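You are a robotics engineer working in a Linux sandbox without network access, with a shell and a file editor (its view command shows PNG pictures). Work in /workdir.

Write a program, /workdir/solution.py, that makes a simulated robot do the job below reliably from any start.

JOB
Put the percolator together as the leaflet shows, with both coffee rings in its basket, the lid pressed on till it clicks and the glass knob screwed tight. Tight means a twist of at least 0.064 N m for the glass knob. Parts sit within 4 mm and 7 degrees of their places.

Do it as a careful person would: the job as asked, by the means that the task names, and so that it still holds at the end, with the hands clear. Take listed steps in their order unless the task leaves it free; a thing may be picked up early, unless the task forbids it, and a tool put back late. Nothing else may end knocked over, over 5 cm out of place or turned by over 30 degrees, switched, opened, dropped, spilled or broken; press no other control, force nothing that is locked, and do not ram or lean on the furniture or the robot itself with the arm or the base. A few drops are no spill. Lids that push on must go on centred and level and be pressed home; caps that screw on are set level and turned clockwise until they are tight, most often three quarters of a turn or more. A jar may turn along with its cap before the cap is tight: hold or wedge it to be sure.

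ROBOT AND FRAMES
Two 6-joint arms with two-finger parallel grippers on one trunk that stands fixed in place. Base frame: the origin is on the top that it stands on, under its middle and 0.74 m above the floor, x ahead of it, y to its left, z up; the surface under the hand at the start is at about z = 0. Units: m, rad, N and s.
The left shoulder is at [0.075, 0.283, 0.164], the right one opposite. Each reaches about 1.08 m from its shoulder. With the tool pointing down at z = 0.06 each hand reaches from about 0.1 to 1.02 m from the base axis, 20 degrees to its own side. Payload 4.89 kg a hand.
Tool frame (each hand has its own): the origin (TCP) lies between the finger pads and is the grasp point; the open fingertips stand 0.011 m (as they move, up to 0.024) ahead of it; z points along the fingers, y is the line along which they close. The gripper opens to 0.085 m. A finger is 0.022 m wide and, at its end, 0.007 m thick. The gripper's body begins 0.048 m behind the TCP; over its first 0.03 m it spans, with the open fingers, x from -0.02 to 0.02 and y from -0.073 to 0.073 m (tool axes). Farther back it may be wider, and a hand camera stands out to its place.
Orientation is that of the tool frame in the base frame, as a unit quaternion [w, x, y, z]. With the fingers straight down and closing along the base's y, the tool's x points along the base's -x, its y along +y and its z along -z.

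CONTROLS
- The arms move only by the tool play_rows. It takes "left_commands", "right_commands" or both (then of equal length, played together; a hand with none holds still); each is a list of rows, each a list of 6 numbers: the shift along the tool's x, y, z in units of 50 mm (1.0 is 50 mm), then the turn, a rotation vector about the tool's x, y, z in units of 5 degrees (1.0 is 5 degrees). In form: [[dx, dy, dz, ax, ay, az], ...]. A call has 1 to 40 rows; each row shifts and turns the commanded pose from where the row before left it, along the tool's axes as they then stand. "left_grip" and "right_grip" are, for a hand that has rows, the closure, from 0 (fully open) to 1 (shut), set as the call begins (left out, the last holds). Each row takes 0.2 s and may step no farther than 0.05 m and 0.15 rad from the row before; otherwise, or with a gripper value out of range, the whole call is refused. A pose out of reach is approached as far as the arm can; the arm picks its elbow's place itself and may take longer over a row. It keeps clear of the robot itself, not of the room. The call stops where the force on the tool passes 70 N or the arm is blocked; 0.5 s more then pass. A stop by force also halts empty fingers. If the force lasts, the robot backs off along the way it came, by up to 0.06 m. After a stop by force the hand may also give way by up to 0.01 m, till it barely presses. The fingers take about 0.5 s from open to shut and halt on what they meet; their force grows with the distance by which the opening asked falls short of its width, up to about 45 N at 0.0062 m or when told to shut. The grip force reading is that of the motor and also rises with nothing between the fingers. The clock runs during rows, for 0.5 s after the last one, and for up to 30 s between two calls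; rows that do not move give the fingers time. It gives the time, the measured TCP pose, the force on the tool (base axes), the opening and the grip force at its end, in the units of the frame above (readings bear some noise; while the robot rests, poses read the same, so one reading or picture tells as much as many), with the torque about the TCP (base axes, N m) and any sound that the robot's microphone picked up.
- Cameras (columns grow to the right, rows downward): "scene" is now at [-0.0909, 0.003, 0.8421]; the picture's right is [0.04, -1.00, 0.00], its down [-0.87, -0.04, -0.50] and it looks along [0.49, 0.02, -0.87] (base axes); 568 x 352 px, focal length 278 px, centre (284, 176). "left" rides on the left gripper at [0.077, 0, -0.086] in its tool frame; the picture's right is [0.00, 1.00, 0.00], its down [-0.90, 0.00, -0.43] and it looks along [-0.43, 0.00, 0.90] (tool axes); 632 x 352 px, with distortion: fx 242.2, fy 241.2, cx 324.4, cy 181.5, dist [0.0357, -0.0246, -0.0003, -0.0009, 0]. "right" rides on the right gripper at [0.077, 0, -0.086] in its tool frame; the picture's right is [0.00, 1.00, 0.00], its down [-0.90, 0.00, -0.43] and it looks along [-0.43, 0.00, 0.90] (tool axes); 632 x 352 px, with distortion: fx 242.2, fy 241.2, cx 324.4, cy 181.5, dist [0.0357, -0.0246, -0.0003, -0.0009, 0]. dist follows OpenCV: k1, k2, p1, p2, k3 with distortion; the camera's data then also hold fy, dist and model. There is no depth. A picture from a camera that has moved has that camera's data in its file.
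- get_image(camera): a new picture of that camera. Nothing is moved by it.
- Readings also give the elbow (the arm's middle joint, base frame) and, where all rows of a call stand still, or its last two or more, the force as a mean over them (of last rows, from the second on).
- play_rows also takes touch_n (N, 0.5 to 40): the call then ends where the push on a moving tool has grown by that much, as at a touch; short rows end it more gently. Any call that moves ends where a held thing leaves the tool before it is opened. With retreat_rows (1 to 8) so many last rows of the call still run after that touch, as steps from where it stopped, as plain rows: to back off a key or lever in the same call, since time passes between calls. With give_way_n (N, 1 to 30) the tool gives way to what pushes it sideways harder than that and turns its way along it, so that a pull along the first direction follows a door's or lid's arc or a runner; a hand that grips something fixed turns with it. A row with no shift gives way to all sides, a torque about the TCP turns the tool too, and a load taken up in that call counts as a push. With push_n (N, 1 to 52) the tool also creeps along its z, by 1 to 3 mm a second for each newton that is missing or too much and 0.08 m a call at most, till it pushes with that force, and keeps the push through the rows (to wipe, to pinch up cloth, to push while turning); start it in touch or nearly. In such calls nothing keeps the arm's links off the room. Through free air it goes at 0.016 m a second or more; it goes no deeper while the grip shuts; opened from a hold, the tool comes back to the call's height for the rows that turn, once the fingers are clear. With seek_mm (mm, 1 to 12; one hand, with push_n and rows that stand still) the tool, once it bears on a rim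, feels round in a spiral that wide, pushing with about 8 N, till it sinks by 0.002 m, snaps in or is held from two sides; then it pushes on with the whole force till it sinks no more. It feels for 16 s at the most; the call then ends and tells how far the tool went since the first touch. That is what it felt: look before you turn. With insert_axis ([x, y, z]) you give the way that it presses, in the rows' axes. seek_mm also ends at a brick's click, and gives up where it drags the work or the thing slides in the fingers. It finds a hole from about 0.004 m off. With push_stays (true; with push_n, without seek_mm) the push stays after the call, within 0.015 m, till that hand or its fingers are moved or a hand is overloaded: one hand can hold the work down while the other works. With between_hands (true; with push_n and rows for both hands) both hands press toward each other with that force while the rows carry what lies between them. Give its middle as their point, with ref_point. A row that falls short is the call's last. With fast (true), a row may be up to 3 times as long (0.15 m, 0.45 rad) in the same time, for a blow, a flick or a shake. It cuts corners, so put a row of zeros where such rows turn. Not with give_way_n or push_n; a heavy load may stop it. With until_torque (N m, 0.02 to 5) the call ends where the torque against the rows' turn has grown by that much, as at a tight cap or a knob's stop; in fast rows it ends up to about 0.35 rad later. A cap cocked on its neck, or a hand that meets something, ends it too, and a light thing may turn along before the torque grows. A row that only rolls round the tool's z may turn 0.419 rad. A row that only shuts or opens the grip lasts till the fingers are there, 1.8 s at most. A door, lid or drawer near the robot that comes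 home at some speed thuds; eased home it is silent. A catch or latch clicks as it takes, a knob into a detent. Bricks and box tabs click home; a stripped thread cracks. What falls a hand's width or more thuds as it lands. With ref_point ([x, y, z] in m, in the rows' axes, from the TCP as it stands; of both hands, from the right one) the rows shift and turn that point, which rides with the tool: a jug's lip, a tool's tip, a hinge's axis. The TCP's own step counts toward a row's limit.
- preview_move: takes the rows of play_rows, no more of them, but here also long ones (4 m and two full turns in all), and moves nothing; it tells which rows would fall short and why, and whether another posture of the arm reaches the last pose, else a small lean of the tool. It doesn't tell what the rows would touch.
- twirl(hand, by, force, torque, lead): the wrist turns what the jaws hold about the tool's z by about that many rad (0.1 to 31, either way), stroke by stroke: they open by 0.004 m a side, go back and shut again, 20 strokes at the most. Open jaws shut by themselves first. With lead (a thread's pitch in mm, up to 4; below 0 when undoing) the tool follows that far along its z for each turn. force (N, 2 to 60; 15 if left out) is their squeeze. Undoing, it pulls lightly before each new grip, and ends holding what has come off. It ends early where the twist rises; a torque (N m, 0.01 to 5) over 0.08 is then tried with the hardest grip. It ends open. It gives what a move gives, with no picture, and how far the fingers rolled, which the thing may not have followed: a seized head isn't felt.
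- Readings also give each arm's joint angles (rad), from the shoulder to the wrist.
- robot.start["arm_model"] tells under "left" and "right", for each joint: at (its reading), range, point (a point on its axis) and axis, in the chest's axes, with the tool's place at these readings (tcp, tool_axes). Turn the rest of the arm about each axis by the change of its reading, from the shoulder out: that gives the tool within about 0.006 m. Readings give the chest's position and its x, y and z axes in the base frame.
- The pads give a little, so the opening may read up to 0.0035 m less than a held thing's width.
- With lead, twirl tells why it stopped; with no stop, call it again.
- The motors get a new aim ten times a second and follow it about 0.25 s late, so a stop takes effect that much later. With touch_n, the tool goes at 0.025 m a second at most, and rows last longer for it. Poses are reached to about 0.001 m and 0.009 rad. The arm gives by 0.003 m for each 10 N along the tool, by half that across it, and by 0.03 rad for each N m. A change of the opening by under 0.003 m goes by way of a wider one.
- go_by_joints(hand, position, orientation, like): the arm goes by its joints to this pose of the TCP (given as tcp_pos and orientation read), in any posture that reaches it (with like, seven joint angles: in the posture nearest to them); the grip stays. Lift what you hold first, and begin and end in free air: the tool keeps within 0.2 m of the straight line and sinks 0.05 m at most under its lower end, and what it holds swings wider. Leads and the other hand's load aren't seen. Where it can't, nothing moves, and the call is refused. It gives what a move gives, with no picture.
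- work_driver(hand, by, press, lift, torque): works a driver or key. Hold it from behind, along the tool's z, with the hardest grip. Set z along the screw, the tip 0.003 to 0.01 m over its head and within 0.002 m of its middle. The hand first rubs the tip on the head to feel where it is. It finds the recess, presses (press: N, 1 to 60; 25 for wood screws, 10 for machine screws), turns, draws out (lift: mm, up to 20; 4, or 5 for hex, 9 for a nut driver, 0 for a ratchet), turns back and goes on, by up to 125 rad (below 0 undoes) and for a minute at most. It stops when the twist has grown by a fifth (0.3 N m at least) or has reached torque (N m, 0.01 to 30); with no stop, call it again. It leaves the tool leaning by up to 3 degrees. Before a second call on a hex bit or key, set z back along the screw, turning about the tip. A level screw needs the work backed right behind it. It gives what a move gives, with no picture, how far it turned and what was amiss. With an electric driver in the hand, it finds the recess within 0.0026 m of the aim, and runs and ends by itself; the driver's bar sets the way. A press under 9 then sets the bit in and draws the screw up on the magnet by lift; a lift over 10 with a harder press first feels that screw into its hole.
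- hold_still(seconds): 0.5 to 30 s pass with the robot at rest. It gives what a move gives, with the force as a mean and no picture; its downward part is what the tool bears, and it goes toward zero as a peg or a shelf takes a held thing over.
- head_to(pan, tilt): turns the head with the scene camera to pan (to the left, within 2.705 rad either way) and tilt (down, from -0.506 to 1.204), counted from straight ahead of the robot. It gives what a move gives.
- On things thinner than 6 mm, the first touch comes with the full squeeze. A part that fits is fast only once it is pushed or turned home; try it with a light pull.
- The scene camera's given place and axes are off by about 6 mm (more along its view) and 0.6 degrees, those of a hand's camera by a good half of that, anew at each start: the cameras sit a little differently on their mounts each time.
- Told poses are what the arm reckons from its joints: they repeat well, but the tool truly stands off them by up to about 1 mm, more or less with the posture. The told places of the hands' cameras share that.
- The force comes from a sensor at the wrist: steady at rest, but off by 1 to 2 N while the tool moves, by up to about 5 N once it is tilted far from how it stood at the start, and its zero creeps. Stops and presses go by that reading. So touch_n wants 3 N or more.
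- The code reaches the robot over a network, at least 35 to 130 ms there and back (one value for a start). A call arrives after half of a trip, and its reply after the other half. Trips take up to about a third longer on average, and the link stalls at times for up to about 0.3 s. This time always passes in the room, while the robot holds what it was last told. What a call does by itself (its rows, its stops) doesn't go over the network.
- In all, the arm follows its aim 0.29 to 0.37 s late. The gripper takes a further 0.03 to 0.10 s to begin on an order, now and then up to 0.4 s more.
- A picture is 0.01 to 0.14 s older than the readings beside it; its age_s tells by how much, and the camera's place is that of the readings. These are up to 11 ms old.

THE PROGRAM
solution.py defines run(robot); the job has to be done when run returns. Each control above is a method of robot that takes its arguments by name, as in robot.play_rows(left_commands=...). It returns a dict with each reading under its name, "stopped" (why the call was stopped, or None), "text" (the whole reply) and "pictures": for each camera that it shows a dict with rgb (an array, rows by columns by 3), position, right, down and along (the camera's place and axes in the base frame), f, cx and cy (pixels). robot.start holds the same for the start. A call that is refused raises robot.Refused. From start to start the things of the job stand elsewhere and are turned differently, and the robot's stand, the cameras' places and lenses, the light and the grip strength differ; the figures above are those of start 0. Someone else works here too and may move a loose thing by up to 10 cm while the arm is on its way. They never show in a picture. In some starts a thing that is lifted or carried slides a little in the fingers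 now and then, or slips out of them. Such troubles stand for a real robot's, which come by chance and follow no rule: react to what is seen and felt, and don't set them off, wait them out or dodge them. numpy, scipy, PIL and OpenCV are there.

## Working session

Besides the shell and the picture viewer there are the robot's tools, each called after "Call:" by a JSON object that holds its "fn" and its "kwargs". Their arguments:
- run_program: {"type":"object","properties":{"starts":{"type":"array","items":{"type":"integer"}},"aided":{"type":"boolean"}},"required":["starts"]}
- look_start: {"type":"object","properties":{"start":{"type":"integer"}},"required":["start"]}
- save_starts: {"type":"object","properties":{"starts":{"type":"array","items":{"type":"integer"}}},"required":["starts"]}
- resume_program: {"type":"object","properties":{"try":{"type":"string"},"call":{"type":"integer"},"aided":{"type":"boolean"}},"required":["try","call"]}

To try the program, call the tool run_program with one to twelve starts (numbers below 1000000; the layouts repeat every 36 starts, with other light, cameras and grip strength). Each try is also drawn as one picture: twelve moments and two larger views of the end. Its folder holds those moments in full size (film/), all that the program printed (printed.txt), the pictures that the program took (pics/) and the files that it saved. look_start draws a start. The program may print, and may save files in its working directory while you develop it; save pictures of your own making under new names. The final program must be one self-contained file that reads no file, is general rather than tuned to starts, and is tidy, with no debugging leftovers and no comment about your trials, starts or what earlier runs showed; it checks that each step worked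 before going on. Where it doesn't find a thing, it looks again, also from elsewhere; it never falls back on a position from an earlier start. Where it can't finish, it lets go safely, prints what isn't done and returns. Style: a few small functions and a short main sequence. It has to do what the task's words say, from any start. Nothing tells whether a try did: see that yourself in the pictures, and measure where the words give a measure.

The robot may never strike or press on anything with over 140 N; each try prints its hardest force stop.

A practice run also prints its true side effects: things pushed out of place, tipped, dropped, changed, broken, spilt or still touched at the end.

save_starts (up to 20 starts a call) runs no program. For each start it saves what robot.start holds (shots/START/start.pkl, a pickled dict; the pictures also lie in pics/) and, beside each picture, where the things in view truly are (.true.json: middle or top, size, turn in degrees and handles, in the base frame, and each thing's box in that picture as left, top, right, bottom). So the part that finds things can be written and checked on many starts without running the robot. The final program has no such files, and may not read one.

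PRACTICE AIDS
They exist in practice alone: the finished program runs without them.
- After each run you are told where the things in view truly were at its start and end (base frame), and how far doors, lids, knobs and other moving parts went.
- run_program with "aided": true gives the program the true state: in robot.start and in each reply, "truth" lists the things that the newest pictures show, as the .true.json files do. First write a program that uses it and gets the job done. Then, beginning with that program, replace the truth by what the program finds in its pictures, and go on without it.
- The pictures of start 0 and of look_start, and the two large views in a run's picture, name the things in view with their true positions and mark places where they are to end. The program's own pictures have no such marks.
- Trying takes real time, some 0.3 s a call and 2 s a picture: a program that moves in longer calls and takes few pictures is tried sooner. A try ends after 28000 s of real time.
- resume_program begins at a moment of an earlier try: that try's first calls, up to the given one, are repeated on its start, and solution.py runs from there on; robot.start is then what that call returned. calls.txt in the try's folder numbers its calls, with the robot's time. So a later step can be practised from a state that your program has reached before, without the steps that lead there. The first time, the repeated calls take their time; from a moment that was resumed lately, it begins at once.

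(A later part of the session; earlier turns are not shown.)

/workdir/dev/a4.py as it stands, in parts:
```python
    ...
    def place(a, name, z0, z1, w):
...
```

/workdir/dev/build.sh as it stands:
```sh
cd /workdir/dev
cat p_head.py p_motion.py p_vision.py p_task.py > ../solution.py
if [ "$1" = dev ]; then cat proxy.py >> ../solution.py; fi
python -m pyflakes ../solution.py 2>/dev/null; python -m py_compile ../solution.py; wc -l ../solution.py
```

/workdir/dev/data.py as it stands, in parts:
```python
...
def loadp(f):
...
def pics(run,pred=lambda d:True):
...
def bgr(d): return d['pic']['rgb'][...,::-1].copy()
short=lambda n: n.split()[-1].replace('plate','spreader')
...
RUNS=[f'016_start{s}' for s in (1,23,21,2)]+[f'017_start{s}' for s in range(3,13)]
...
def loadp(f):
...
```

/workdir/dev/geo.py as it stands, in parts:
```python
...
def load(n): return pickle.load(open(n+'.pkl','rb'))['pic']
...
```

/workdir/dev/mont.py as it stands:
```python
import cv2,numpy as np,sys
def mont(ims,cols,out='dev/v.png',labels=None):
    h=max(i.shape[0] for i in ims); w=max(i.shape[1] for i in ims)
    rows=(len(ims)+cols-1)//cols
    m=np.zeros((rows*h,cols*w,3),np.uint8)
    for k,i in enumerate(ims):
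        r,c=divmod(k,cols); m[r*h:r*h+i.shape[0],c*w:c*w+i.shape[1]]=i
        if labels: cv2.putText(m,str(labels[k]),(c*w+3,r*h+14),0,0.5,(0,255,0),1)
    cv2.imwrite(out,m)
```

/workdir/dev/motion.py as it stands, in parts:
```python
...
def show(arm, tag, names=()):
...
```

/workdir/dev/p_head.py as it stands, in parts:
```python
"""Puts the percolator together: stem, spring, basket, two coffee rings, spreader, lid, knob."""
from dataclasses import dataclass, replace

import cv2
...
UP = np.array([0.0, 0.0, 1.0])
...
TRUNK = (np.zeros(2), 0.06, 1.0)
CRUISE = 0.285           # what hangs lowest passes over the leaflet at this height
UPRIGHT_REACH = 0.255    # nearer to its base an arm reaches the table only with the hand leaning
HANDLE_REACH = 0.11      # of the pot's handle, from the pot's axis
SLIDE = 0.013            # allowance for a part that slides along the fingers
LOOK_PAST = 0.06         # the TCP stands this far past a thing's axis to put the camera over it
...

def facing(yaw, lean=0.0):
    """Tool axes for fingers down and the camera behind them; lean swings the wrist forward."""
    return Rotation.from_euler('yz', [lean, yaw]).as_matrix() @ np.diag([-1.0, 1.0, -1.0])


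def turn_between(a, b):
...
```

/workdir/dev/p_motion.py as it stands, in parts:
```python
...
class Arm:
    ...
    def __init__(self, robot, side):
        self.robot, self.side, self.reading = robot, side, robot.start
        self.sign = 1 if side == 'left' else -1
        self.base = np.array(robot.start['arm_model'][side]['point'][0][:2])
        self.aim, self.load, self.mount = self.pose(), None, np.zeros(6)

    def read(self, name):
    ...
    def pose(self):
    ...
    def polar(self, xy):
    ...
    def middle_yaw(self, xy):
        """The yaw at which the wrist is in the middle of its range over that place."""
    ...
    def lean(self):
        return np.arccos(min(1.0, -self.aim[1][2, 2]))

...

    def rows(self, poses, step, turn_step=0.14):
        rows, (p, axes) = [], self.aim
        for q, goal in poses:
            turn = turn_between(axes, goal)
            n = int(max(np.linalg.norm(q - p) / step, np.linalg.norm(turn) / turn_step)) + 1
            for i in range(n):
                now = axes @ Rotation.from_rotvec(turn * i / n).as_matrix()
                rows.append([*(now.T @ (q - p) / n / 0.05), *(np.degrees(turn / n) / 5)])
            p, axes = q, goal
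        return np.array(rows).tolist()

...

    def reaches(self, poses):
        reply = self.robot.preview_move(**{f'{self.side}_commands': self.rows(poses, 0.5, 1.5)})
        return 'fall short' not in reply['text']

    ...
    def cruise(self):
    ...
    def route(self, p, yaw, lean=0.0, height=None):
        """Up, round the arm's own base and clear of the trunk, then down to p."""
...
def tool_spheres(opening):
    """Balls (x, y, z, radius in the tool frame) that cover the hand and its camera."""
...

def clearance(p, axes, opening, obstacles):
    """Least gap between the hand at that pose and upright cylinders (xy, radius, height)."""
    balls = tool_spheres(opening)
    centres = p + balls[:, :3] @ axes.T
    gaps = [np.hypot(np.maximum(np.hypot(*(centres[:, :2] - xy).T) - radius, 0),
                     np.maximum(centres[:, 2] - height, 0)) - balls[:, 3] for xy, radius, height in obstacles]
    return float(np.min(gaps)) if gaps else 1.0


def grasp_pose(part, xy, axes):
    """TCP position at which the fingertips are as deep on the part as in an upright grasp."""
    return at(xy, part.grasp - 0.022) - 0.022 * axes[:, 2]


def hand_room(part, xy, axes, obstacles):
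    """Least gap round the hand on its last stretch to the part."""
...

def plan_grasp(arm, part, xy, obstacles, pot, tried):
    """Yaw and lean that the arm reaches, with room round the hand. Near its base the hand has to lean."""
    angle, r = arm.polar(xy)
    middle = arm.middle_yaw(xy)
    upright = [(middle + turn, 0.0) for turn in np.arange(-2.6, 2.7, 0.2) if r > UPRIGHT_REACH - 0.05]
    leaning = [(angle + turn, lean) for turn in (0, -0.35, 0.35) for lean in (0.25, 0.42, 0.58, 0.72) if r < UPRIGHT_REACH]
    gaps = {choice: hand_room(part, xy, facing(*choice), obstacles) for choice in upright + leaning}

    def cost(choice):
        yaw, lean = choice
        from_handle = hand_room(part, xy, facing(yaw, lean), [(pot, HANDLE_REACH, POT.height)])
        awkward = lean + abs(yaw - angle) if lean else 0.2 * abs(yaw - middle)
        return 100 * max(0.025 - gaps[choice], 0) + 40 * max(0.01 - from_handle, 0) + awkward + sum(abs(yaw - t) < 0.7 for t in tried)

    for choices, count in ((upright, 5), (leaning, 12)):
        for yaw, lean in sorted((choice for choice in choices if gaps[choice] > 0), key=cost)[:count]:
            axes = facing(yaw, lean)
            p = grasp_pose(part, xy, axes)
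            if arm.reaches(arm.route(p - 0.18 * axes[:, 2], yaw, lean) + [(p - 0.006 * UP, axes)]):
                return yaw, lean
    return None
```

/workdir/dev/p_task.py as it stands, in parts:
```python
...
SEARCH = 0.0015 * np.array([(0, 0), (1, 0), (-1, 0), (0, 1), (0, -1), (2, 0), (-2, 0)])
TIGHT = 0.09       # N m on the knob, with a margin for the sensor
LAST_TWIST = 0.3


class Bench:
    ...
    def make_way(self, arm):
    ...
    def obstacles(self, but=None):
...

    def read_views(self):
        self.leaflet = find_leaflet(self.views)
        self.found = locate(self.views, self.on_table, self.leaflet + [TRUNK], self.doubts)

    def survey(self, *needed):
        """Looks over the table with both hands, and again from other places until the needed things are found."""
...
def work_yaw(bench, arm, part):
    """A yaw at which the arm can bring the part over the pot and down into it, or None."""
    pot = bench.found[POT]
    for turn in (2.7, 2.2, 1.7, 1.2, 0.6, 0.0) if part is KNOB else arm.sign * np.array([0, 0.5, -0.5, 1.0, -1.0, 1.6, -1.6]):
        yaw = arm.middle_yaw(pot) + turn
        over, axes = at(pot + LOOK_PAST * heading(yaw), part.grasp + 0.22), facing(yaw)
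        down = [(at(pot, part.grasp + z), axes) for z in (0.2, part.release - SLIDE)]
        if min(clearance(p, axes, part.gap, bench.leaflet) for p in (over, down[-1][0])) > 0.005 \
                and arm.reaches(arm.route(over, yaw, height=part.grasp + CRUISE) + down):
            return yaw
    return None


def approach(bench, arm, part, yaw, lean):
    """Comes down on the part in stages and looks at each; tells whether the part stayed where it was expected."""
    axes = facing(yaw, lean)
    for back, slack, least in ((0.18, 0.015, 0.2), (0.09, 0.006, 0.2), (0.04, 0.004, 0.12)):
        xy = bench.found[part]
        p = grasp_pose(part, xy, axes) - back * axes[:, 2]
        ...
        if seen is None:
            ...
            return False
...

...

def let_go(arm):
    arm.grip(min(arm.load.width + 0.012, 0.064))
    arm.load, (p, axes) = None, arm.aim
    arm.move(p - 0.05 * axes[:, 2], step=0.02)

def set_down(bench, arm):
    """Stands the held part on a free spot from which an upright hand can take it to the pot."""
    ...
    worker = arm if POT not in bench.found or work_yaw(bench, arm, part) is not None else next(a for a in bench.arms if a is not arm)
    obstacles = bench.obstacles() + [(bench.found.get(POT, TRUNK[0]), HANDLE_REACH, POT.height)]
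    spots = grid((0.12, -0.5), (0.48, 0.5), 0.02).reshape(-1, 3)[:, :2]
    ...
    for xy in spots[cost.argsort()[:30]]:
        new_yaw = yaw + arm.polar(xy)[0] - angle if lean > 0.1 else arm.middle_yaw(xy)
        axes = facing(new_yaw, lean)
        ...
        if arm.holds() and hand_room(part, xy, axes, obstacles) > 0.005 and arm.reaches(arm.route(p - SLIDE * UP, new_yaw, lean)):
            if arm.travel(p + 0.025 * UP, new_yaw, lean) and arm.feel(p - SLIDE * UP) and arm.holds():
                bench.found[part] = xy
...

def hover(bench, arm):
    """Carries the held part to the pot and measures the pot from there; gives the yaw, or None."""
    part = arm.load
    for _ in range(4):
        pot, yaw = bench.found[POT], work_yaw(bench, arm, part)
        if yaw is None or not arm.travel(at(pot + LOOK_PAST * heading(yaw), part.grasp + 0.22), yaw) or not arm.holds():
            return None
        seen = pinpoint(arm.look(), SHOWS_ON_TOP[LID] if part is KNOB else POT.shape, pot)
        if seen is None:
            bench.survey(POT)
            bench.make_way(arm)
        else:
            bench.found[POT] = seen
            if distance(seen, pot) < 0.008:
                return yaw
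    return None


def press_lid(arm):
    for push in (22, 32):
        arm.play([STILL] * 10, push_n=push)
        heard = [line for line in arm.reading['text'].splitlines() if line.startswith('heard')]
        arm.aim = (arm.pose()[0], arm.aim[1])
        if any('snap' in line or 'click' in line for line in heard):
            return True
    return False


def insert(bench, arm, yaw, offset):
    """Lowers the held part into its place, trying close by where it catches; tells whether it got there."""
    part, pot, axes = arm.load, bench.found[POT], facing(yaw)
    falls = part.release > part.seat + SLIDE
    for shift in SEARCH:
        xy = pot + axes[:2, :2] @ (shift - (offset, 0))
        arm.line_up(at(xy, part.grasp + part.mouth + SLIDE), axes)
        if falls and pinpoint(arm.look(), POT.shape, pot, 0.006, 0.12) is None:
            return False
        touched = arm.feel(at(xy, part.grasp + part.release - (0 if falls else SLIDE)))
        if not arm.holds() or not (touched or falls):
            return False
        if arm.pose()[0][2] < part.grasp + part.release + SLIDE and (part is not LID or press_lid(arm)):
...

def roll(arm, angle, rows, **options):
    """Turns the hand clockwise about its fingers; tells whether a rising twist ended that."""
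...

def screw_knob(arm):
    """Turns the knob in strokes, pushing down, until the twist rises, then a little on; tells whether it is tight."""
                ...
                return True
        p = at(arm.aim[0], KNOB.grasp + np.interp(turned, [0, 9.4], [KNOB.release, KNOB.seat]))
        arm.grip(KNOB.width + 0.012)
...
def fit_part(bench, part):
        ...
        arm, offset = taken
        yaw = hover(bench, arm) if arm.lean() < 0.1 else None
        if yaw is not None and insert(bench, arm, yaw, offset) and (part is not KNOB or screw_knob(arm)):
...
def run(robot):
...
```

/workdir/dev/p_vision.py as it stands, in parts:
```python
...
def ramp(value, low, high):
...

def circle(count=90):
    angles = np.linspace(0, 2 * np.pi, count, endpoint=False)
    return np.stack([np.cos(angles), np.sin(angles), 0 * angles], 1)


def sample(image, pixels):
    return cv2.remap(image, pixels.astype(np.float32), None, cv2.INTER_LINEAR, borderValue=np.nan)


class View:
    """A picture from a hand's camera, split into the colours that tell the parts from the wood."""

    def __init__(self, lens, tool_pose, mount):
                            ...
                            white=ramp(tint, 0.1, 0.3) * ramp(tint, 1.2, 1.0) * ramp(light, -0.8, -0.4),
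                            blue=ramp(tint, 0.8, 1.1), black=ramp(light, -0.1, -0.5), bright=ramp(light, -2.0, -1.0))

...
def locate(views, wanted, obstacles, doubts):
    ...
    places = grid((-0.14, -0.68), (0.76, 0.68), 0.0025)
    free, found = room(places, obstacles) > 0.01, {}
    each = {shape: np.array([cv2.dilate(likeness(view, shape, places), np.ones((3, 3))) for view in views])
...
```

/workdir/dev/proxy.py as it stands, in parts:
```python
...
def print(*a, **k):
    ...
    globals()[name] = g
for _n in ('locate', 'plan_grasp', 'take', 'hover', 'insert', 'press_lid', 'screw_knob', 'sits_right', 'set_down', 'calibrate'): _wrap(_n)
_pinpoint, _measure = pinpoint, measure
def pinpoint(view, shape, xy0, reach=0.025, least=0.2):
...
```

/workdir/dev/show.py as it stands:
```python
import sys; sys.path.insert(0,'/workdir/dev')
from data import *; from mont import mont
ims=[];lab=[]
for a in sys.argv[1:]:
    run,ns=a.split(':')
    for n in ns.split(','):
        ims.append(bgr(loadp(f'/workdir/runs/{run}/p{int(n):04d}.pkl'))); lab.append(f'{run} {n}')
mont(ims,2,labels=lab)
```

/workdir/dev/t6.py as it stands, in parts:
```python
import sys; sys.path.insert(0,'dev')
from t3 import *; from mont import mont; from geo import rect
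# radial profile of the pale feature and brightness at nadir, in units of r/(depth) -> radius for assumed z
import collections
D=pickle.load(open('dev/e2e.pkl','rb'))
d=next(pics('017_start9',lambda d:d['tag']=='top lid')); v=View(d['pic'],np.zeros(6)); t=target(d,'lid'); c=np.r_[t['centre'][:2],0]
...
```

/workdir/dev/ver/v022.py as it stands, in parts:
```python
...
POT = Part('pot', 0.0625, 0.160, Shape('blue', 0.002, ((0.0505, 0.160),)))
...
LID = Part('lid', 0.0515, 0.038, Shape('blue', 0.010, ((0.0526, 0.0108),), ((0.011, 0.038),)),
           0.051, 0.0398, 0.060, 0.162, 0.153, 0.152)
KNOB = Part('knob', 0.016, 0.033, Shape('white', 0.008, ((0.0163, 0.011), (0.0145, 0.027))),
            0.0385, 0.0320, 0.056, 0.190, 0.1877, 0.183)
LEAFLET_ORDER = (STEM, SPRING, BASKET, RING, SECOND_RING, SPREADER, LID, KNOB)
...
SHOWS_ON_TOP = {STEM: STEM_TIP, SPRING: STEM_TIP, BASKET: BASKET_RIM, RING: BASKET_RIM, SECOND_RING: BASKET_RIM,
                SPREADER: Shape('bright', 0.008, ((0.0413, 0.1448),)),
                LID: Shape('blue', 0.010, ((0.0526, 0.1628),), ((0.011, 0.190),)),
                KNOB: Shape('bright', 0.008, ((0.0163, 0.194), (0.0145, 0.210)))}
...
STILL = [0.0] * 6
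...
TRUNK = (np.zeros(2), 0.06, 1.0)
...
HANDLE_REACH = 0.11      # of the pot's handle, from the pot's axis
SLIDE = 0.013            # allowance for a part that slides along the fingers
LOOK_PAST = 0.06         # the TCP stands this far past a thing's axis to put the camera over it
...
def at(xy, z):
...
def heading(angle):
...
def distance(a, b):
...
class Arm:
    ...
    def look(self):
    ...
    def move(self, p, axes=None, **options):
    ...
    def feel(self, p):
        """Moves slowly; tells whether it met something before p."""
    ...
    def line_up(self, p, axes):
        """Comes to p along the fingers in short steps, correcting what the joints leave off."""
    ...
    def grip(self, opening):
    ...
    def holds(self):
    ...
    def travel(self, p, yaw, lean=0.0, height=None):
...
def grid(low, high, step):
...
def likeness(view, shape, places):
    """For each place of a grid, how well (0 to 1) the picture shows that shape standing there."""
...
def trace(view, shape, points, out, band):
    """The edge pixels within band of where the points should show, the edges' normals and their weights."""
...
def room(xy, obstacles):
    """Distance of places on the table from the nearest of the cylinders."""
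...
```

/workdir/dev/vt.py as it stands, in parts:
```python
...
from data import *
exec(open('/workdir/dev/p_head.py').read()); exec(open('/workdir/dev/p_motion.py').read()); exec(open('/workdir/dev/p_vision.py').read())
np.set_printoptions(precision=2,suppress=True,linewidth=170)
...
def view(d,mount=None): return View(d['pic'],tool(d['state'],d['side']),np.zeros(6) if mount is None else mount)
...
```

View /workdir/dev/v.png

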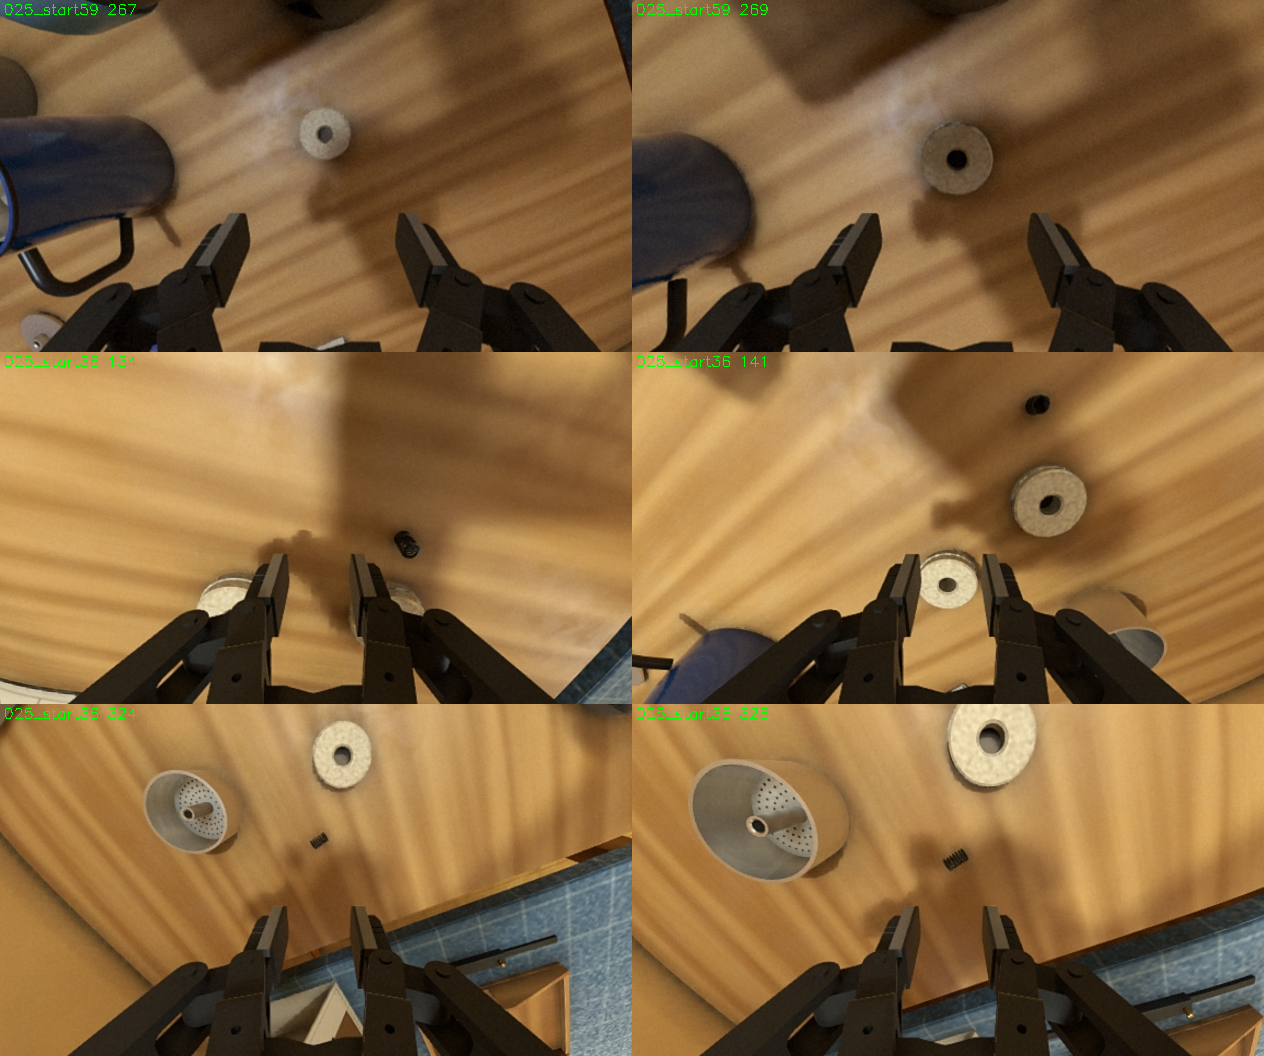

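```bash
cd /workdir && nproc && cat > dev/b1.py <<'E'
"""true / false likeness on approach pictures"""
import sys,re,collections; sys.path.insert(0,'/workdir/dev')
from vt import *
from multiprocessing import Pool
cv2.setNumThreads(1)
PARTS={p.name.split()[-1]:p for p in LEAFLET_ORDER}
def one(run):
    out=[]
    for d in pics(run,lambda d:'approach' in d['where']):
        name=re.search(r'fit_part\[(.*?)\]',d['where'])[1].split()[-1]; part=PARTS[name]
        v=view(d,d['mount']); p,ax=v.tool_pose; aim=(p+ax[:,2]*(p[2]-part.grasp)/-ax[2,2])[:2]
        ts=[t for t in d['truth'] if short(t['name'])==name]
        places=grid(aim-.13,aim+.13,.0015); s=likeness(v,part.shape,places)
        near=[t for t in ts if distance(t['centre'],aim)<.02 and t['tilt']<5]
        true=s[room(places,[(np.array(near[0]['centre'][:2]),.004,0)])<0].max() if near else np.nan
        others=[(np.array(t['centre'][:2]),.05,0) for t in d['truth']]+[(np.array([9,9.]),0,0)]
        false=(s*(room(places,others)>0)*(room(places,[(aim,.06,0)])<0)).max()
        out.append((name,true,false,run[-7:]+':'+d['file'][-8:-4]))
    return out
if __name__=='__main__':
    runs=[os.path.basename(r) for p in sys.argv[1:] for r in sorted(glob.glob(f'/workdir/runs/{p}*'))] if (os:=__import__('os')) else 0
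    R=sum(Pool().map(one,runs),[])
    for n in PARTS:
        r=[x for x in R if x[0]==n]; t=sorted((x for x in r if x[1]==x[1]),key=lambda x:x[1]); f=sorted(r,key=lambda x:-x[2])
        print(n,len(r),'true',[round(float(x[1]),2) for x in t[:6]],'med %.2f'%t[len(t)//2][1],t[0][3],'false',[round(float(x[2]),2) for x in f[:5]],f[0][3])
E
time python dev/b1.py 021 022 025
```

```text
2
stem 87 true [0.35, 0.43, 0.45, 0.46, 0.46, 0.48] med 0.64 start25:0105 false [0.21, 0.18, 0.18, 0.17, 0.17] start17:0081
spring 142 true [0.39, 0.4, 0.4, 0.42, 0.42, 0.43] med 0.62 start14:0161 false [0.58, 0.57, 0.56, 0.56, 0.55] start37:0168
basket 100 true [0.37, 0.37, 0.38, 0.43, 0.44, 0.45] med 0.76 start16:0187 false [0.23, 0.21, 0.17, 0.17, 0.17] start16:0185
ring 222 true [0.13, 0.16, 0.17, 0.2, 0.21, 0.25] med 0.67 start59:0269 false [0.31, 0.23, 0.22, 0.21, 0.21] start37:0252
spreader 111 true [0.23, 0.32, 0.34, 0.4, 0.4, 0.42] med 0.80 start18:0308 false [0.26, 0.25, 0.25, 0.24, 0.23] start24:0252
lid 106 true [0.81, 0.82, 0.83, 0.83, 0.84, 0.84] med 0.89 start18:0387 false [0.08, 0.07, 0.06, 0.06, 0.06] start18:0389
knob 99 true [0.52, 0.56, 0.57, 0.57, 0.57, 0.59] med 0.76 start30:0337 false [0.38, 0.38, 0.24, 0.23, 0.22] start57:0440
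real	0m26.196s
user	0m36.856s
sys	0m1.134s
```

```bash
cd /workdir && cat > dev/b3.py <<'E'
import sys,re; sys.path.insert(0,'/workdir/dev')
from vt import *
from mont import mont
ims=[]
for a in sys.argv[1:]:
    run,n=a.split(':'); d=loadp(f'/workdir/runs/{run}/p{int(n):04d}.pkl'); v=view(d,d['mount'])
    name=re.search(r'fit_part\[(.*?)\]',d['where'])[1].split()[-1]; part={p.name.split()[-1]:p for p in LEAFLET_ORDER}[name]
    g=lambda x:cv2.cvtColor(np.uint8(np.clip(x,0,255)),cv2.COLOR_GRAY2BGR)
    ims+=[bgr(d),g(128+4*v.pale if name!='spring' else -2*v.dark),np.uint8(255*np.dstack([v.colours['blue'],v.colours[part.shape.colour],v.colours['wood']*.5]))]
mont([cv2.resize(i,None,fx=.75,fy=.75,interpolation=cv2.INTER_AREA) for i in ims],3)
E
python dev/b3.py 025_start59:269 022_start18:308 022_start16:187 025_start37:168
```

```text
(no output)
```

View /workdir/dev/v.png

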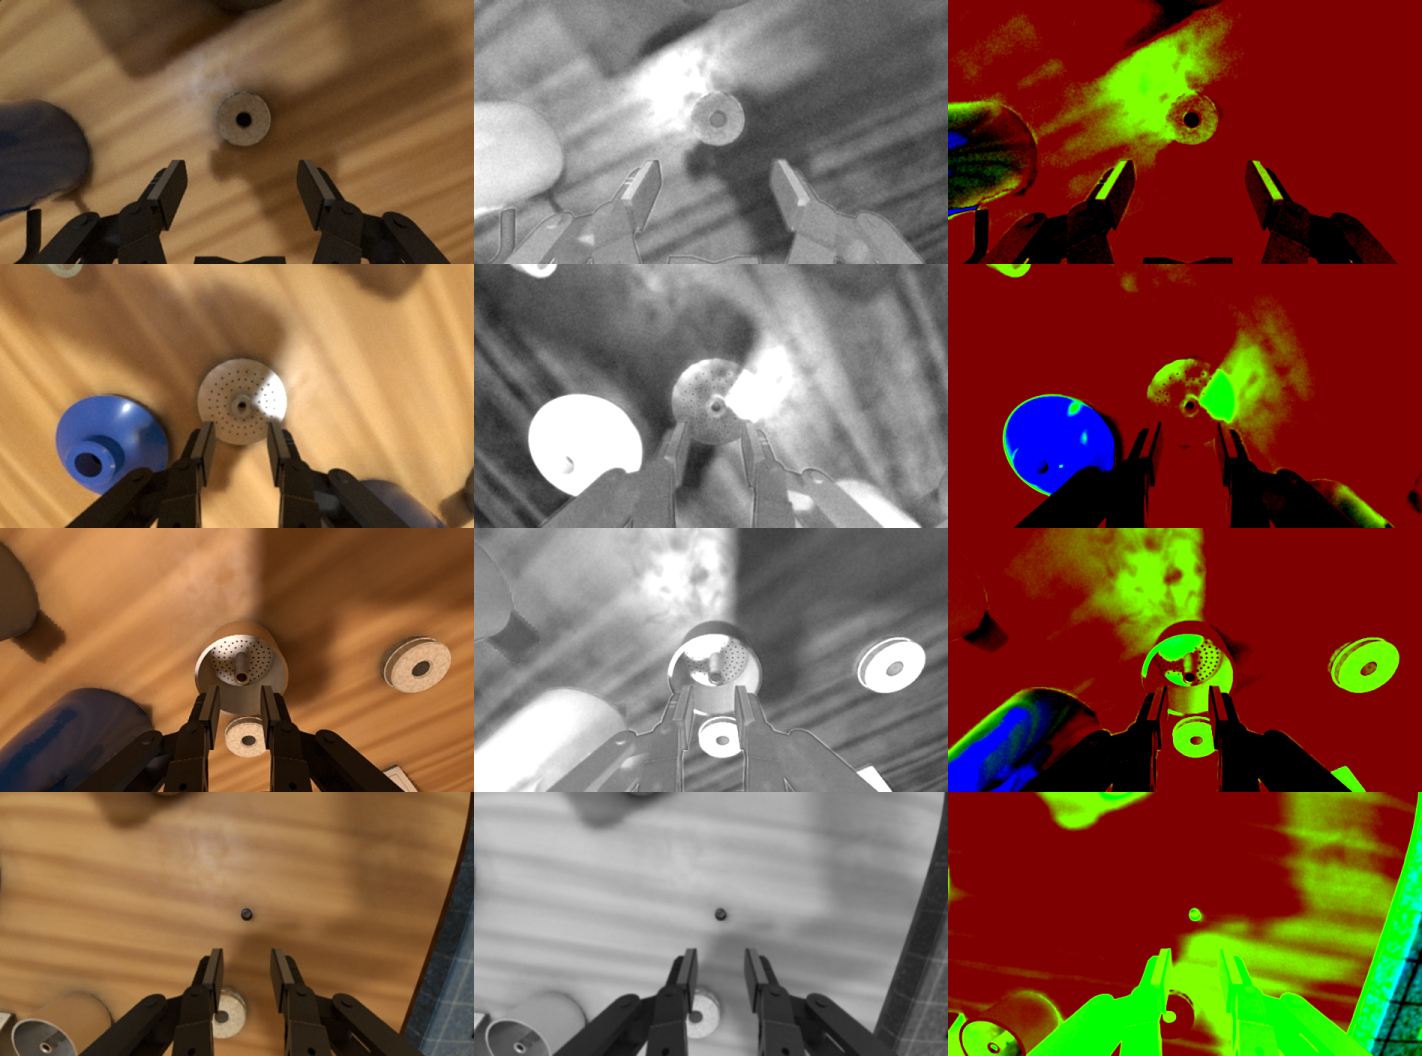

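```bash
cd /workdir && cat > dev/kn.py <<'E'
import pickle,glob,sys,numpy as np
sys.path.insert(0,'/workdir/dev')
from data import short
for d in sorted(sum([glob.glob(f'/workdir/runs/{p}*') for p in sys.argv[1:]],[])):
    tr=pickle.load(open(d+'/trace.pkl','rb')); out=[]; last=None
    for i,e in enumerate(tr):
        if 'screw_knob' not in e['where']: continue
        r=e['r']; s=e['side']; T={short(t['name']):t['yaw'] for t in r.get('truth') or []}
        if not {'pot','lid','knob'}<=set(T): continue
        now=np.array([T['knob'],T['lid'],T['pot']]); j=r[s+'_joint angles'][6]
        if e['where'].endswith('roll'):
            dd=-(now-last[0]); dj=np.degrees(abs(j-last[1])); dd=(dd+180)%360-180; dd[0]+=360*round((dj-dd[0])/360)
            out.append(f"j{dj:.0f} k{dd[0]:.0f} l{dd[1]:.0f} p{dd[2]:.0f} T{r[s+'_wrist_torque'][2]-last[2]:.2f} F{r[s+'_ft_force'][2]:.0f}")
        last=(now,j,r[s+'_wrist_torque'][2]); g=r[s+'_grasp_force']
    if out: print(d[-7:],'g%.0f'%g,*out,sep=' | ')
E
python dev/kn.py 025
```

```text
start31 | g43 | j304 k304 l0 p0 T0.03 F10 | j237 k237 l4 p4 T-0.13 F1 | j16 k14 l11 p11 T0.55 F18
start33 | g20 | j304 k303 l0 p0 T0.00 F10 | j230 k230 l0 p-1 T-0.11 F1 | j17 k6 l0 p1 T0.15 F17 | j1 k-5 l-2 p-1 T-0.12 F0 | j17 k6 l2 p0 T0.27 F16
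start34 | g24 | j304 k304 l0 p0 T0.04 F10 | j229 k229 l0 p0 T-0.11 F1 | j17 k9 l2 p0 T0.26 F18
start35 | g24 | j304 k304 l0 p0 T0.01 F11 | j235 k232 l0 p0 T-0.13 F1 | j16 k6 l1 p1 T0.35 F15
start37 | g29 | j304 k304 l0 p0 T0.01 F12 | j233 k233 l-1 p0 T-0.08 F1 | j16 k7 l3 p3 T0.43 F16
start39 | g40 | j304 k304 l0 p0 T0.02 F10 | j233 k233 l1 p1 T-0.13 F1 | j17 k16 l12 p10 T0.36 F15
start41 | g34 | j304 k304 l0 p0 T0.01 F11 | j227 k227 l0 p0 T-0.11 F1 | j16 k16 l7 p7 T0.50 F15
start57 | g44 | j304 k304 l0 p0 T0.00 F12 | j233 k233 l1 p1 T-0.11 F2 | j16 k16 l12 p12 T0.52 F16
start59 | g36 | j303 k303 l0 p0 T0.01 F11 | j227 k227 l-1 p-1 T-0.10 F2 | j16 k16 l7 p5 T0.30 F17
```

```bash
cd /workdir && cp solution.py dev/ver/v025dev.py
python - <<'E'
p='dev/p_motion.py'; s=open(p).read()
def sub(old,new):
    global s
    assert s.count(old)==1,old
    s=s.replace(old,new)
sub("""        self.aim, self.load, self.mount = self.pose(), None, np.zeros(6)
""","""        self.aim, self.load, self.mount, self.heard = self.pose(), None, np.zeros(6), ''
""")
sub("""        return np.arccos(min(1.0, -self.aim[1][2, 2]))""","""        return np.arctan2(self.aim[1][2, 0], -self.aim[1][2, 2])""")
old=s[s.index("    def rows(self"):s.index("    def reaches")]
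sub(old,'''    def steps(self, poses, step, turn_step=0.14):
        """The way from the aim through the poses, in short steps."""
        way = [self.aim]
        for goal, goal_axes in poses:
            p, axes = way[-1]
            turn = turn_between(axes, goal_axes)
            n = int(max(np.linalg.norm(goal - p) / step, np.linalg.norm(turn) / turn_step)) + 1
            way += [(p + (goal - p) * t, axes @ Rotation.from_rotvec(turn * t).as_matrix()) for t in np.arange(1, n + 1) / n]
        return way

    def rows(self, poses, *sizes):
        way = self.steps(poses, *sizes)
        return [np.append(axes.T @ (q - p) / 0.05, np.degrees(turn_between(axes, then)) / 5).tolist()
                for (p, axes), (q, then) in zip(way, way[1:])]

    def play(self, rows, **options):
        self.reading = self.robot.play_rows(**{f'{self.side}_commands': rows}, **options)
        self.heard += ' '.join(re.findall('heard.*', self.reading['text']))
        return self.reading['stopped']

''')
old=s[s.index("def clearance("):s.index("def grasp_pose")]
sub(old,'''def gaps(points, obstacles):
    """Distance of each point from the nearest of the upright cylinders (xy, radius, height)."""
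    return np.min([np.hypot(np.maximum(np.hypot(*(points[:, :2] - xy).T) - radius, 0), np.maximum(points[:, 2] - height, 0))
                   for xy, radius, height in obstacles], 0)


def clearance(p, axes, opening, obstacles):
    """Least gap round the hand at that pose."""
    balls = tool_spheres(opening)
    return float(np.min(gaps(p + balls[:, :3] @ axes.T, obstacles) - balls[:, 3]))


''')
old=s[s.index("def plan_grasp("):]
sub(old,'''def plan_grasp(arm, part, xy, obstacles, pot, tried):
    """Yaw and lean that the arm reaches, with room round the hand. Near its base or the leaflet the hand has to lean."""
    angle, r = arm.polar(xy)
    middle = arm.middle_yaw(xy)
    yaws = middle + np.arange(-2.6, 2.7, 0.2)
    upright = [(yaw, 0.0) for yaw in yaws if r > UPRIGHT_REACH - 0.05]
    leaning = product(angle + np.array([0, -0.35, 0.35]), (0.25, 0.42, 0.58, 0.72)) if r < UPRIGHT_REACH else product(yaws, (-0.4, 0.4))

    def cost(choice):
        yaw, lean = choice
        tight = max(0.025 - hand_room(part, xy, facing(yaw, lean), obstacles), 0)
        near_handle = max(0.01 - hand_room(part, xy, facing(yaw, lean), [handle(pot)]), 0)
        awkward = abs(lean) + abs(yaw - angle) if lean else 0.2 * abs(yaw - middle)
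        return 100 * tight + 40 * near_handle + awkward + sum(max(1 - abs(yaw - t), 0) for t in tried)

    for choices, least_room, count in ((upright, 0.0, 5), (leaning, -0.008, 12)):
        roomy = [choice for choice in choices if hand_room(part, xy, facing(*choice), obstacles) > least_room]
        for yaw, lean in sorted(roomy, key=cost)[:count]:
            axes = facing(yaw, lean)
            p = grasp_pose(part, xy, axes)
            if arm.reaches(arm.route(p - 0.18 * axes[:, 2], yaw, lean) + [(p - 0.006 * UP, axes)]):
                return yaw, lean
    return None


def carry_height(arm, p, yaw, lean, obstacles):
    """The least height of the TCP at which the hand and what it holds pass all things on the way to p."""
    part = arm.load
    foot = part.radius * circle(12) - part.grasp * UP
    for height in part.grasp + np.array([0.03, 0.05, 0.075, HOVER]):
        way = [pose for pose in arm.steps(arm.route(p, yaw, lean, height), 0.02) if distance(pose[0], arm.aim[0]) > 0.005]
        if all(clearance(q, axes, part.gap, obstacles) > 0.015 and gaps(q + foot, obstacles).min() > 0.018 for q, axes in way):
            return height
    return arm.cruise()
''')
open(p,'w').write(s)

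p='dev/p_head.py'; s=open(p).read()
sub("from dataclasses import dataclass, replace\n","import re\nfrom dataclasses import dataclass, replace\nfrom itertools import product\n")
sub("HANDLE_REACH = 0.11      # of the pot's handle, from the pot's axis\n","HOVER = 0.22             # and a held part over the pot at this one\n")
s=s.replace("""HOVER = 0.22             # and a held part over the pot at this one
""","")
sub("""CRUISE = 0.285           # what hangs lowest passes over the leaflet at this height
""","""CRUISE = 0.285           # what hangs lowest passes over the leaflet at this height
HOVER = 0.22             # and over the pot at this one
""")
sub("""def facing(yaw""","""def circle(count=90):
    angles = np.linspace(0, 2 * np.pi, count, endpoint=False)
    return np.stack([np.cos(angles), np.sin(angles), 0 * angles], 1)


def handle(pot):
    \"\"\"The upright cylinder (xy, radius, height) that holds the pot with its handle, whichever way that points.\"\"\"
    return pot, 0.11, 0.19


def facing(yaw""")
open(p,'w').write(s)

p='dev/p_vision.py'; s=open(p).read()
sub("""def circle(count=90):
    angles = np.linspace(0, 2 * np.pi, count, endpoint=False)
    return np.stack([np.cos(angles), np.sin(angles), 0 * angles], 1)


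""","")
sub("black=ramp(light, -0.1, -0.5), bright=ramp(light, -2.0, -1.0))","bright=ramp(light, -2.0, -1.0),\n                            black=ramp(light - cv2.GaussianBlur(light, (0, 0), 12), -0.1, -0.4))")
open(p,'w').write(s)
E
python dev/b1.py 021 022 025 | grep spring
```

```text
spring 142 true [0.29, 0.39, 0.39, 0.4, 0.42, 0.42] med 0.62 start22:0135 false [0.48, 0.48, 0.47, 0.47, 0.47] start37:0168
```

```bash
cd /workdir && python - <<'E'
def sub(old,new):
    global s
    assert s.count(old)==1,old
    s=s.replace(old,new)
def between(a,b): return s[s.index(a):s.index(b)]
p='dev/p_vision.py'; s=open(p).read()
sub("free, found = room(places, obstacles) > 0.01, {}","free, found = room(places, obstacles) > 0, {}")
open(p,'w').write(s)

p='dev/p_task.py'; s=open(p).read()
sub("TIGHT = 0.09       # N m on the knob, with a margin for the sensor\nLAST_TWIST = 0.3\n","TIGHT = 0.1      # N m on the knob, with a margin for the sensor\n")
sub("""    def read_views(self):""","""    def doubt(self, part):
        self.doubts.append((part.shape, self.found.pop(part)))

    def read_views(self):""")
sub("""        over, axes = at(pot + LOOK_PAST * heading(yaw), part.grasp + 0.22), facing(yaw)""","""        over, axes = at(pot + LOOK_PAST * heading(yaw), part.grasp + HOVER), facing(yaw)""")
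sub(between("def approach(","def let_go("),'''def approach(arm, part, xy, yaw, lean):
    """Comes down on the part in stages and looks at each; gives its exact place, or None if it did not stay there."""
    axes = facing(yaw, lean)
    for back, slack in ((0.18, 0.025), (0.09, 0.006), (0.04, 0.004)):
        p = grasp_pose(part, xy, axes) - back * axes[:, 2]
        arrived = arm.travel(p, yaw, lean) if back > 0.1 else not arm.feel(p)
        seen = pinpoint(arm.look(), part.shape, xy, least=0.1)
        if not arrived or seen is None or distance(seen, xy) > slack:
            return None
        xy = seen if back > 0.05 else xy
    return xy


def grasp(arm, part, xy, yaw, lean):
    """Closes the fingers on the part and lifts it a little; gives how far it sits off the TCP along the tool's x, or None."""
    arm.grip(part.gap)
    xy, axes = approach(arm, part, xy, yaw, lean), facing(yaw, lean)
    if xy is None:
        return None
    p = grasp_pose(part, xy, axes)
    arm.line_up(p - 0.025 * axes[:, 2], axes)
    if arm.feel(p) and np.linalg.norm(arm.pose()[0] - p) > 0.004:
        return None
    arm.grip(0)
    arm.load, offset = part, (at(xy, p[2]) - arm.pose()[0]) @ axes[:, 0]
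    if not arm.holds():
        let_go(arm)
        return None
    arm.move(p + 0.03 * UP, step=0.015)
    return offset


def take(bench, part, tried):
    """Picks the part up with the nearest arm that can; gives the arm and the part's offset in its fingers, or None."""
    if part not in bench.found or POT not in bench.found:
        bench.survey(POT, part)
    xy, offset = bench.found[part], None
    for arm in sorted(bench.arms, key=lambda arm: distance(arm.base, xy)):
        bench.make_way(arm)
        plan = plan_grasp(arm, part, xy, bench.obstacles(but=part), bench.found[POT], tried)
        if plan:
            tried.append(plan[0])
            offset = grasp(arm, part, xy, *plan)
            break
    if offset is None:
        bench.doubt(part)
        return None
    bench.on_table.remove(part)
    del bench.found[part]
    return arm, offset


''')
sub("""    arm.grip(min(arm.load.width + 0.012, 0.064))
""","""    arm.grip(min(arm.load.width + 0.012, 0.064) if arm.holds() else arm.load.gap)
""")
sub("bench.obstacles() + [(bench.found.get(POT, TRUNK[0]), HANDLE_REACH, POT.height)]","bench.obstacles() + [handle(bench.found.get(POT, TRUNK[0]))]")
sub("new_yaw = yaw + arm.polar(xy)[0] - angle if lean > 0.1 else arm.middle_yaw(xy)","new_yaw = yaw + arm.polar(xy)[0] - angle if abs(lean) > 0.1 else arm.middle_yaw(xy)")
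sub("""            if arm.travel(p + 0.025 * UP, new_yaw, lean) and arm.feel(p - SLIDE * UP) and arm.holds():""","""            if carry(arm, p + 0.03 * UP, new_yaw, lean, obstacles) and arm.feel(p - SLIDE * UP) and arm.holds():""")
sub("""def set_down(""","""def carry(arm, p, yaw, lean, obstacles):
    return arm.travel(p, yaw, lean, carry_height(arm, p, yaw, lean, obstacles)) and arm.holds()


def set_down(""")
sub(between("def hover(","def roll("),'''def hover(bench, arm):
    """Carries the held part to the pot, measures the pot from there and stops over its axis; gives the yaw, or None."""
    part = arm.load
    for _ in range(4):
        pot, yaw = bench.found[POT], work_yaw(bench, arm, part)
        if yaw is None or not carry(arm, at(pot + LOOK_PAST * heading(yaw), part.grasp + HOVER), yaw, 0.0, bench.leaflet + [handle(pot)]):
            return None
        seen = pinpoint(arm.look(), SHOWS_ON_TOP[LID] if part is KNOB else POT.shape, pot)
        if seen is None:
            bench.survey(POT)
            bench.make_way(arm)
        else:
            bench.found[POT] = seen
            if distance(seen, pot) < 0.008:
                return yaw if arm.move(at(seen, part.grasp + part.mouth + 2 * SLIDE)) and arm.holds() else None
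    return None


def press_lid(arm):
    """Pushes the lid down; tells whether it has clicked and has not sprung open since."""
    for push in (22, 32):
        arm.play([STILL] * 10, push_n=push)
        arm.aim = (arm.pose()[0], arm.aim[1])
        if re.search('snap|click', arm.heard.split('pop')[-1]):
            return True
    return False


def regrip(arm, xy):
    """Takes hold again of a part that slipped out of the fingers straight into its place."""
    part = arm.load
    arm.move(at(xy, part.grasp + HOVER))
    arm.grip(part.width + 0.012)
    arm.feel(at(xy, part.grasp + part.release))
    arm.grip(0)
    return arm.holds()


def insert(bench, arm, yaw, offset):
    """Lowers the held part into its place, trying close by where it catches; tells whether it got there."""
    part, pot, axes, arm.heard = arm.load, bench.found[POT], facing(yaw), ''
    falls = part.release > part.seat + SLIDE
    for shift in SEARCH:
        xy = pot + axes[:2, :2] @ (shift - (offset, 0))
        arm.line_up(at(xy, part.grasp + part.mouth + SLIDE), axes)
        if falls and arm.holds() and pinpoint(arm.look(), POT.shape, pot, 0.006, 0.12) is None:
            return False
        touched = arm.feel(at(xy, part.grasp + part.release - (0 if falls else SLIDE)))
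        if not arm.holds():
            return falls or regrip(arm, xy) and (part is not LID or press_lid(arm))
        if not (touched or falls):
            return False
        if arm.pose()[0][2] < part.grasp + part.release + SLIDE and (part is not LID or press_lid(arm)):
            return True
    return False


''')
sub(between("def screw_knob(","        p = at(arm.aim[0], KNOB.grasp"),'''def tighten(arm, slack):
    """Turns on in small steps until the knob sits on its stop; tells whether the twist is enough."""
    for _ in range(7):
        roll(arm, 0.05, 1, push_n=16, push_stays=True)
        twist = arm.read('wrist_torque')[2] - slack
        if twist > 1.6 * TIGHT:
            break
    return twist > TIGHT


def screw_knob(arm):
    """Turns the knob in strokes, pushing down, until the twist rises; tells whether it is tight."""
    turned, yaw, (p, axes) = 0.0, arm.yaw(), arm.aim
    sweep = next((sweep for sweep in np.arange(5.3, 0.9, -0.7)
                  if arm.reaches([(p, facing(yaw - (sweep + 0.35) * t / 4)) for t in range(1, 5)])), 0.9)
    while turned < 14 and arm.holds():
        arm.play([STILL] * 3, push_n=12)
        before, slack = arm.read('joint angles')[6], arm.read('wrist_torque')[2]
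        resisted = roll(arm, sweep, 37, push_n=12, until_torque=TIGHT)
        turned += max(abs(arm.read('joint angles')[6] - before), 0.5)
        if resisted and turned > 8 and tighten(arm, slack):
            return True
''')
sub("hover(bench, arm) if arm.lean() < 0.1 else None","hover(bench, arm) if abs(arm.lean()) < 0.1 else None")
open(p,'w').write(s)
p='dev/proxy.py'; s=open(p).read()
sub("'set_down', 'calibrate')","'set_down', 'calibrate', 'carry_height', 'regrip', 'tighten')")
open(p,'w').write(s)
E
sh dev/build.sh dev
```

```text
891 ../solution.py
```

```bash
cd /workdir && python - <<'E'
def sub(old,new):
    global s
    assert s.count(old)==1,old
    s=s.replace(old,new)
def between(a,b): return s[s.index(a):s.index(b)]
p='dev/p_motion.py'; s=open(p).read()
sub(between("    return np.min([np.hypot(np.maximum(np.hypot(*(points","def clearance("),'''    xy, radius, height = map(np.array, zip(*obstacles))
    beside, above = np.linalg.norm(points[:, None, :2] - xy, axis=2) - radius, points[:, 2:] - height
    return np.hypot(np.maximum(beside, 0), np.maximum(above, 0)).min(1)


''')
open(p,'w').write(s)
p='dev/p_task.py'; s=open(p).read()
sub("min(arm.load.width + 0.012, 0.064) if arm.holds() else arm.load.gap)","min(arm.load.width + 0.012, 0.064))")
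sub("""    if not arm.holds():
        let_go(arm)
        return None
""","""    if not arm.holds():
        arm.load = None
        arm.grip(part.gap)
        return None
""")
sub("""def carry(arm, p, yaw, lean, obstacles):
    return arm.travel(p, yaw, lean, carry_height(arm, p, yaw, lean, obstacles)) and arm.holds()
""","""def carry(bench, arm, p, yaw, lean=0.0):
    return arm.travel(p, yaw, lean, carry_height(arm, p, yaw, lean, bench.in_the_way())) and arm.holds()
""")
sub("carry(arm, p + 0.03 * UP, new_yaw, lean, obstacles)","carry(bench, arm, p + 0.03 * UP, new_yaw, lean)")
sub("carry(arm, at(pot + LOOK_PAST * heading(yaw), part.grasp + HOVER), yaw, 0.0, bench.leaflet + [handle(pot)])","carry(bench, arm, at(pot + LOOK_PAST * heading(yaw), part.grasp + HOVER), yaw)")
sub("obstacles = bench.obstacles() + [handle(bench.found.get(POT, TRUNK[0]))]","obstacles = bench.in_the_way()")
sub("""    def doubt(self""","""    def in_the_way(self):
        return self.obstacles() + [handle(xy) for part, xy in self.found.items() if part is POT]

    def doubt(self""")
open(p,'w').write(s)
E
sh dev/build.sh dev
```

```text
896 ../solution.py
```

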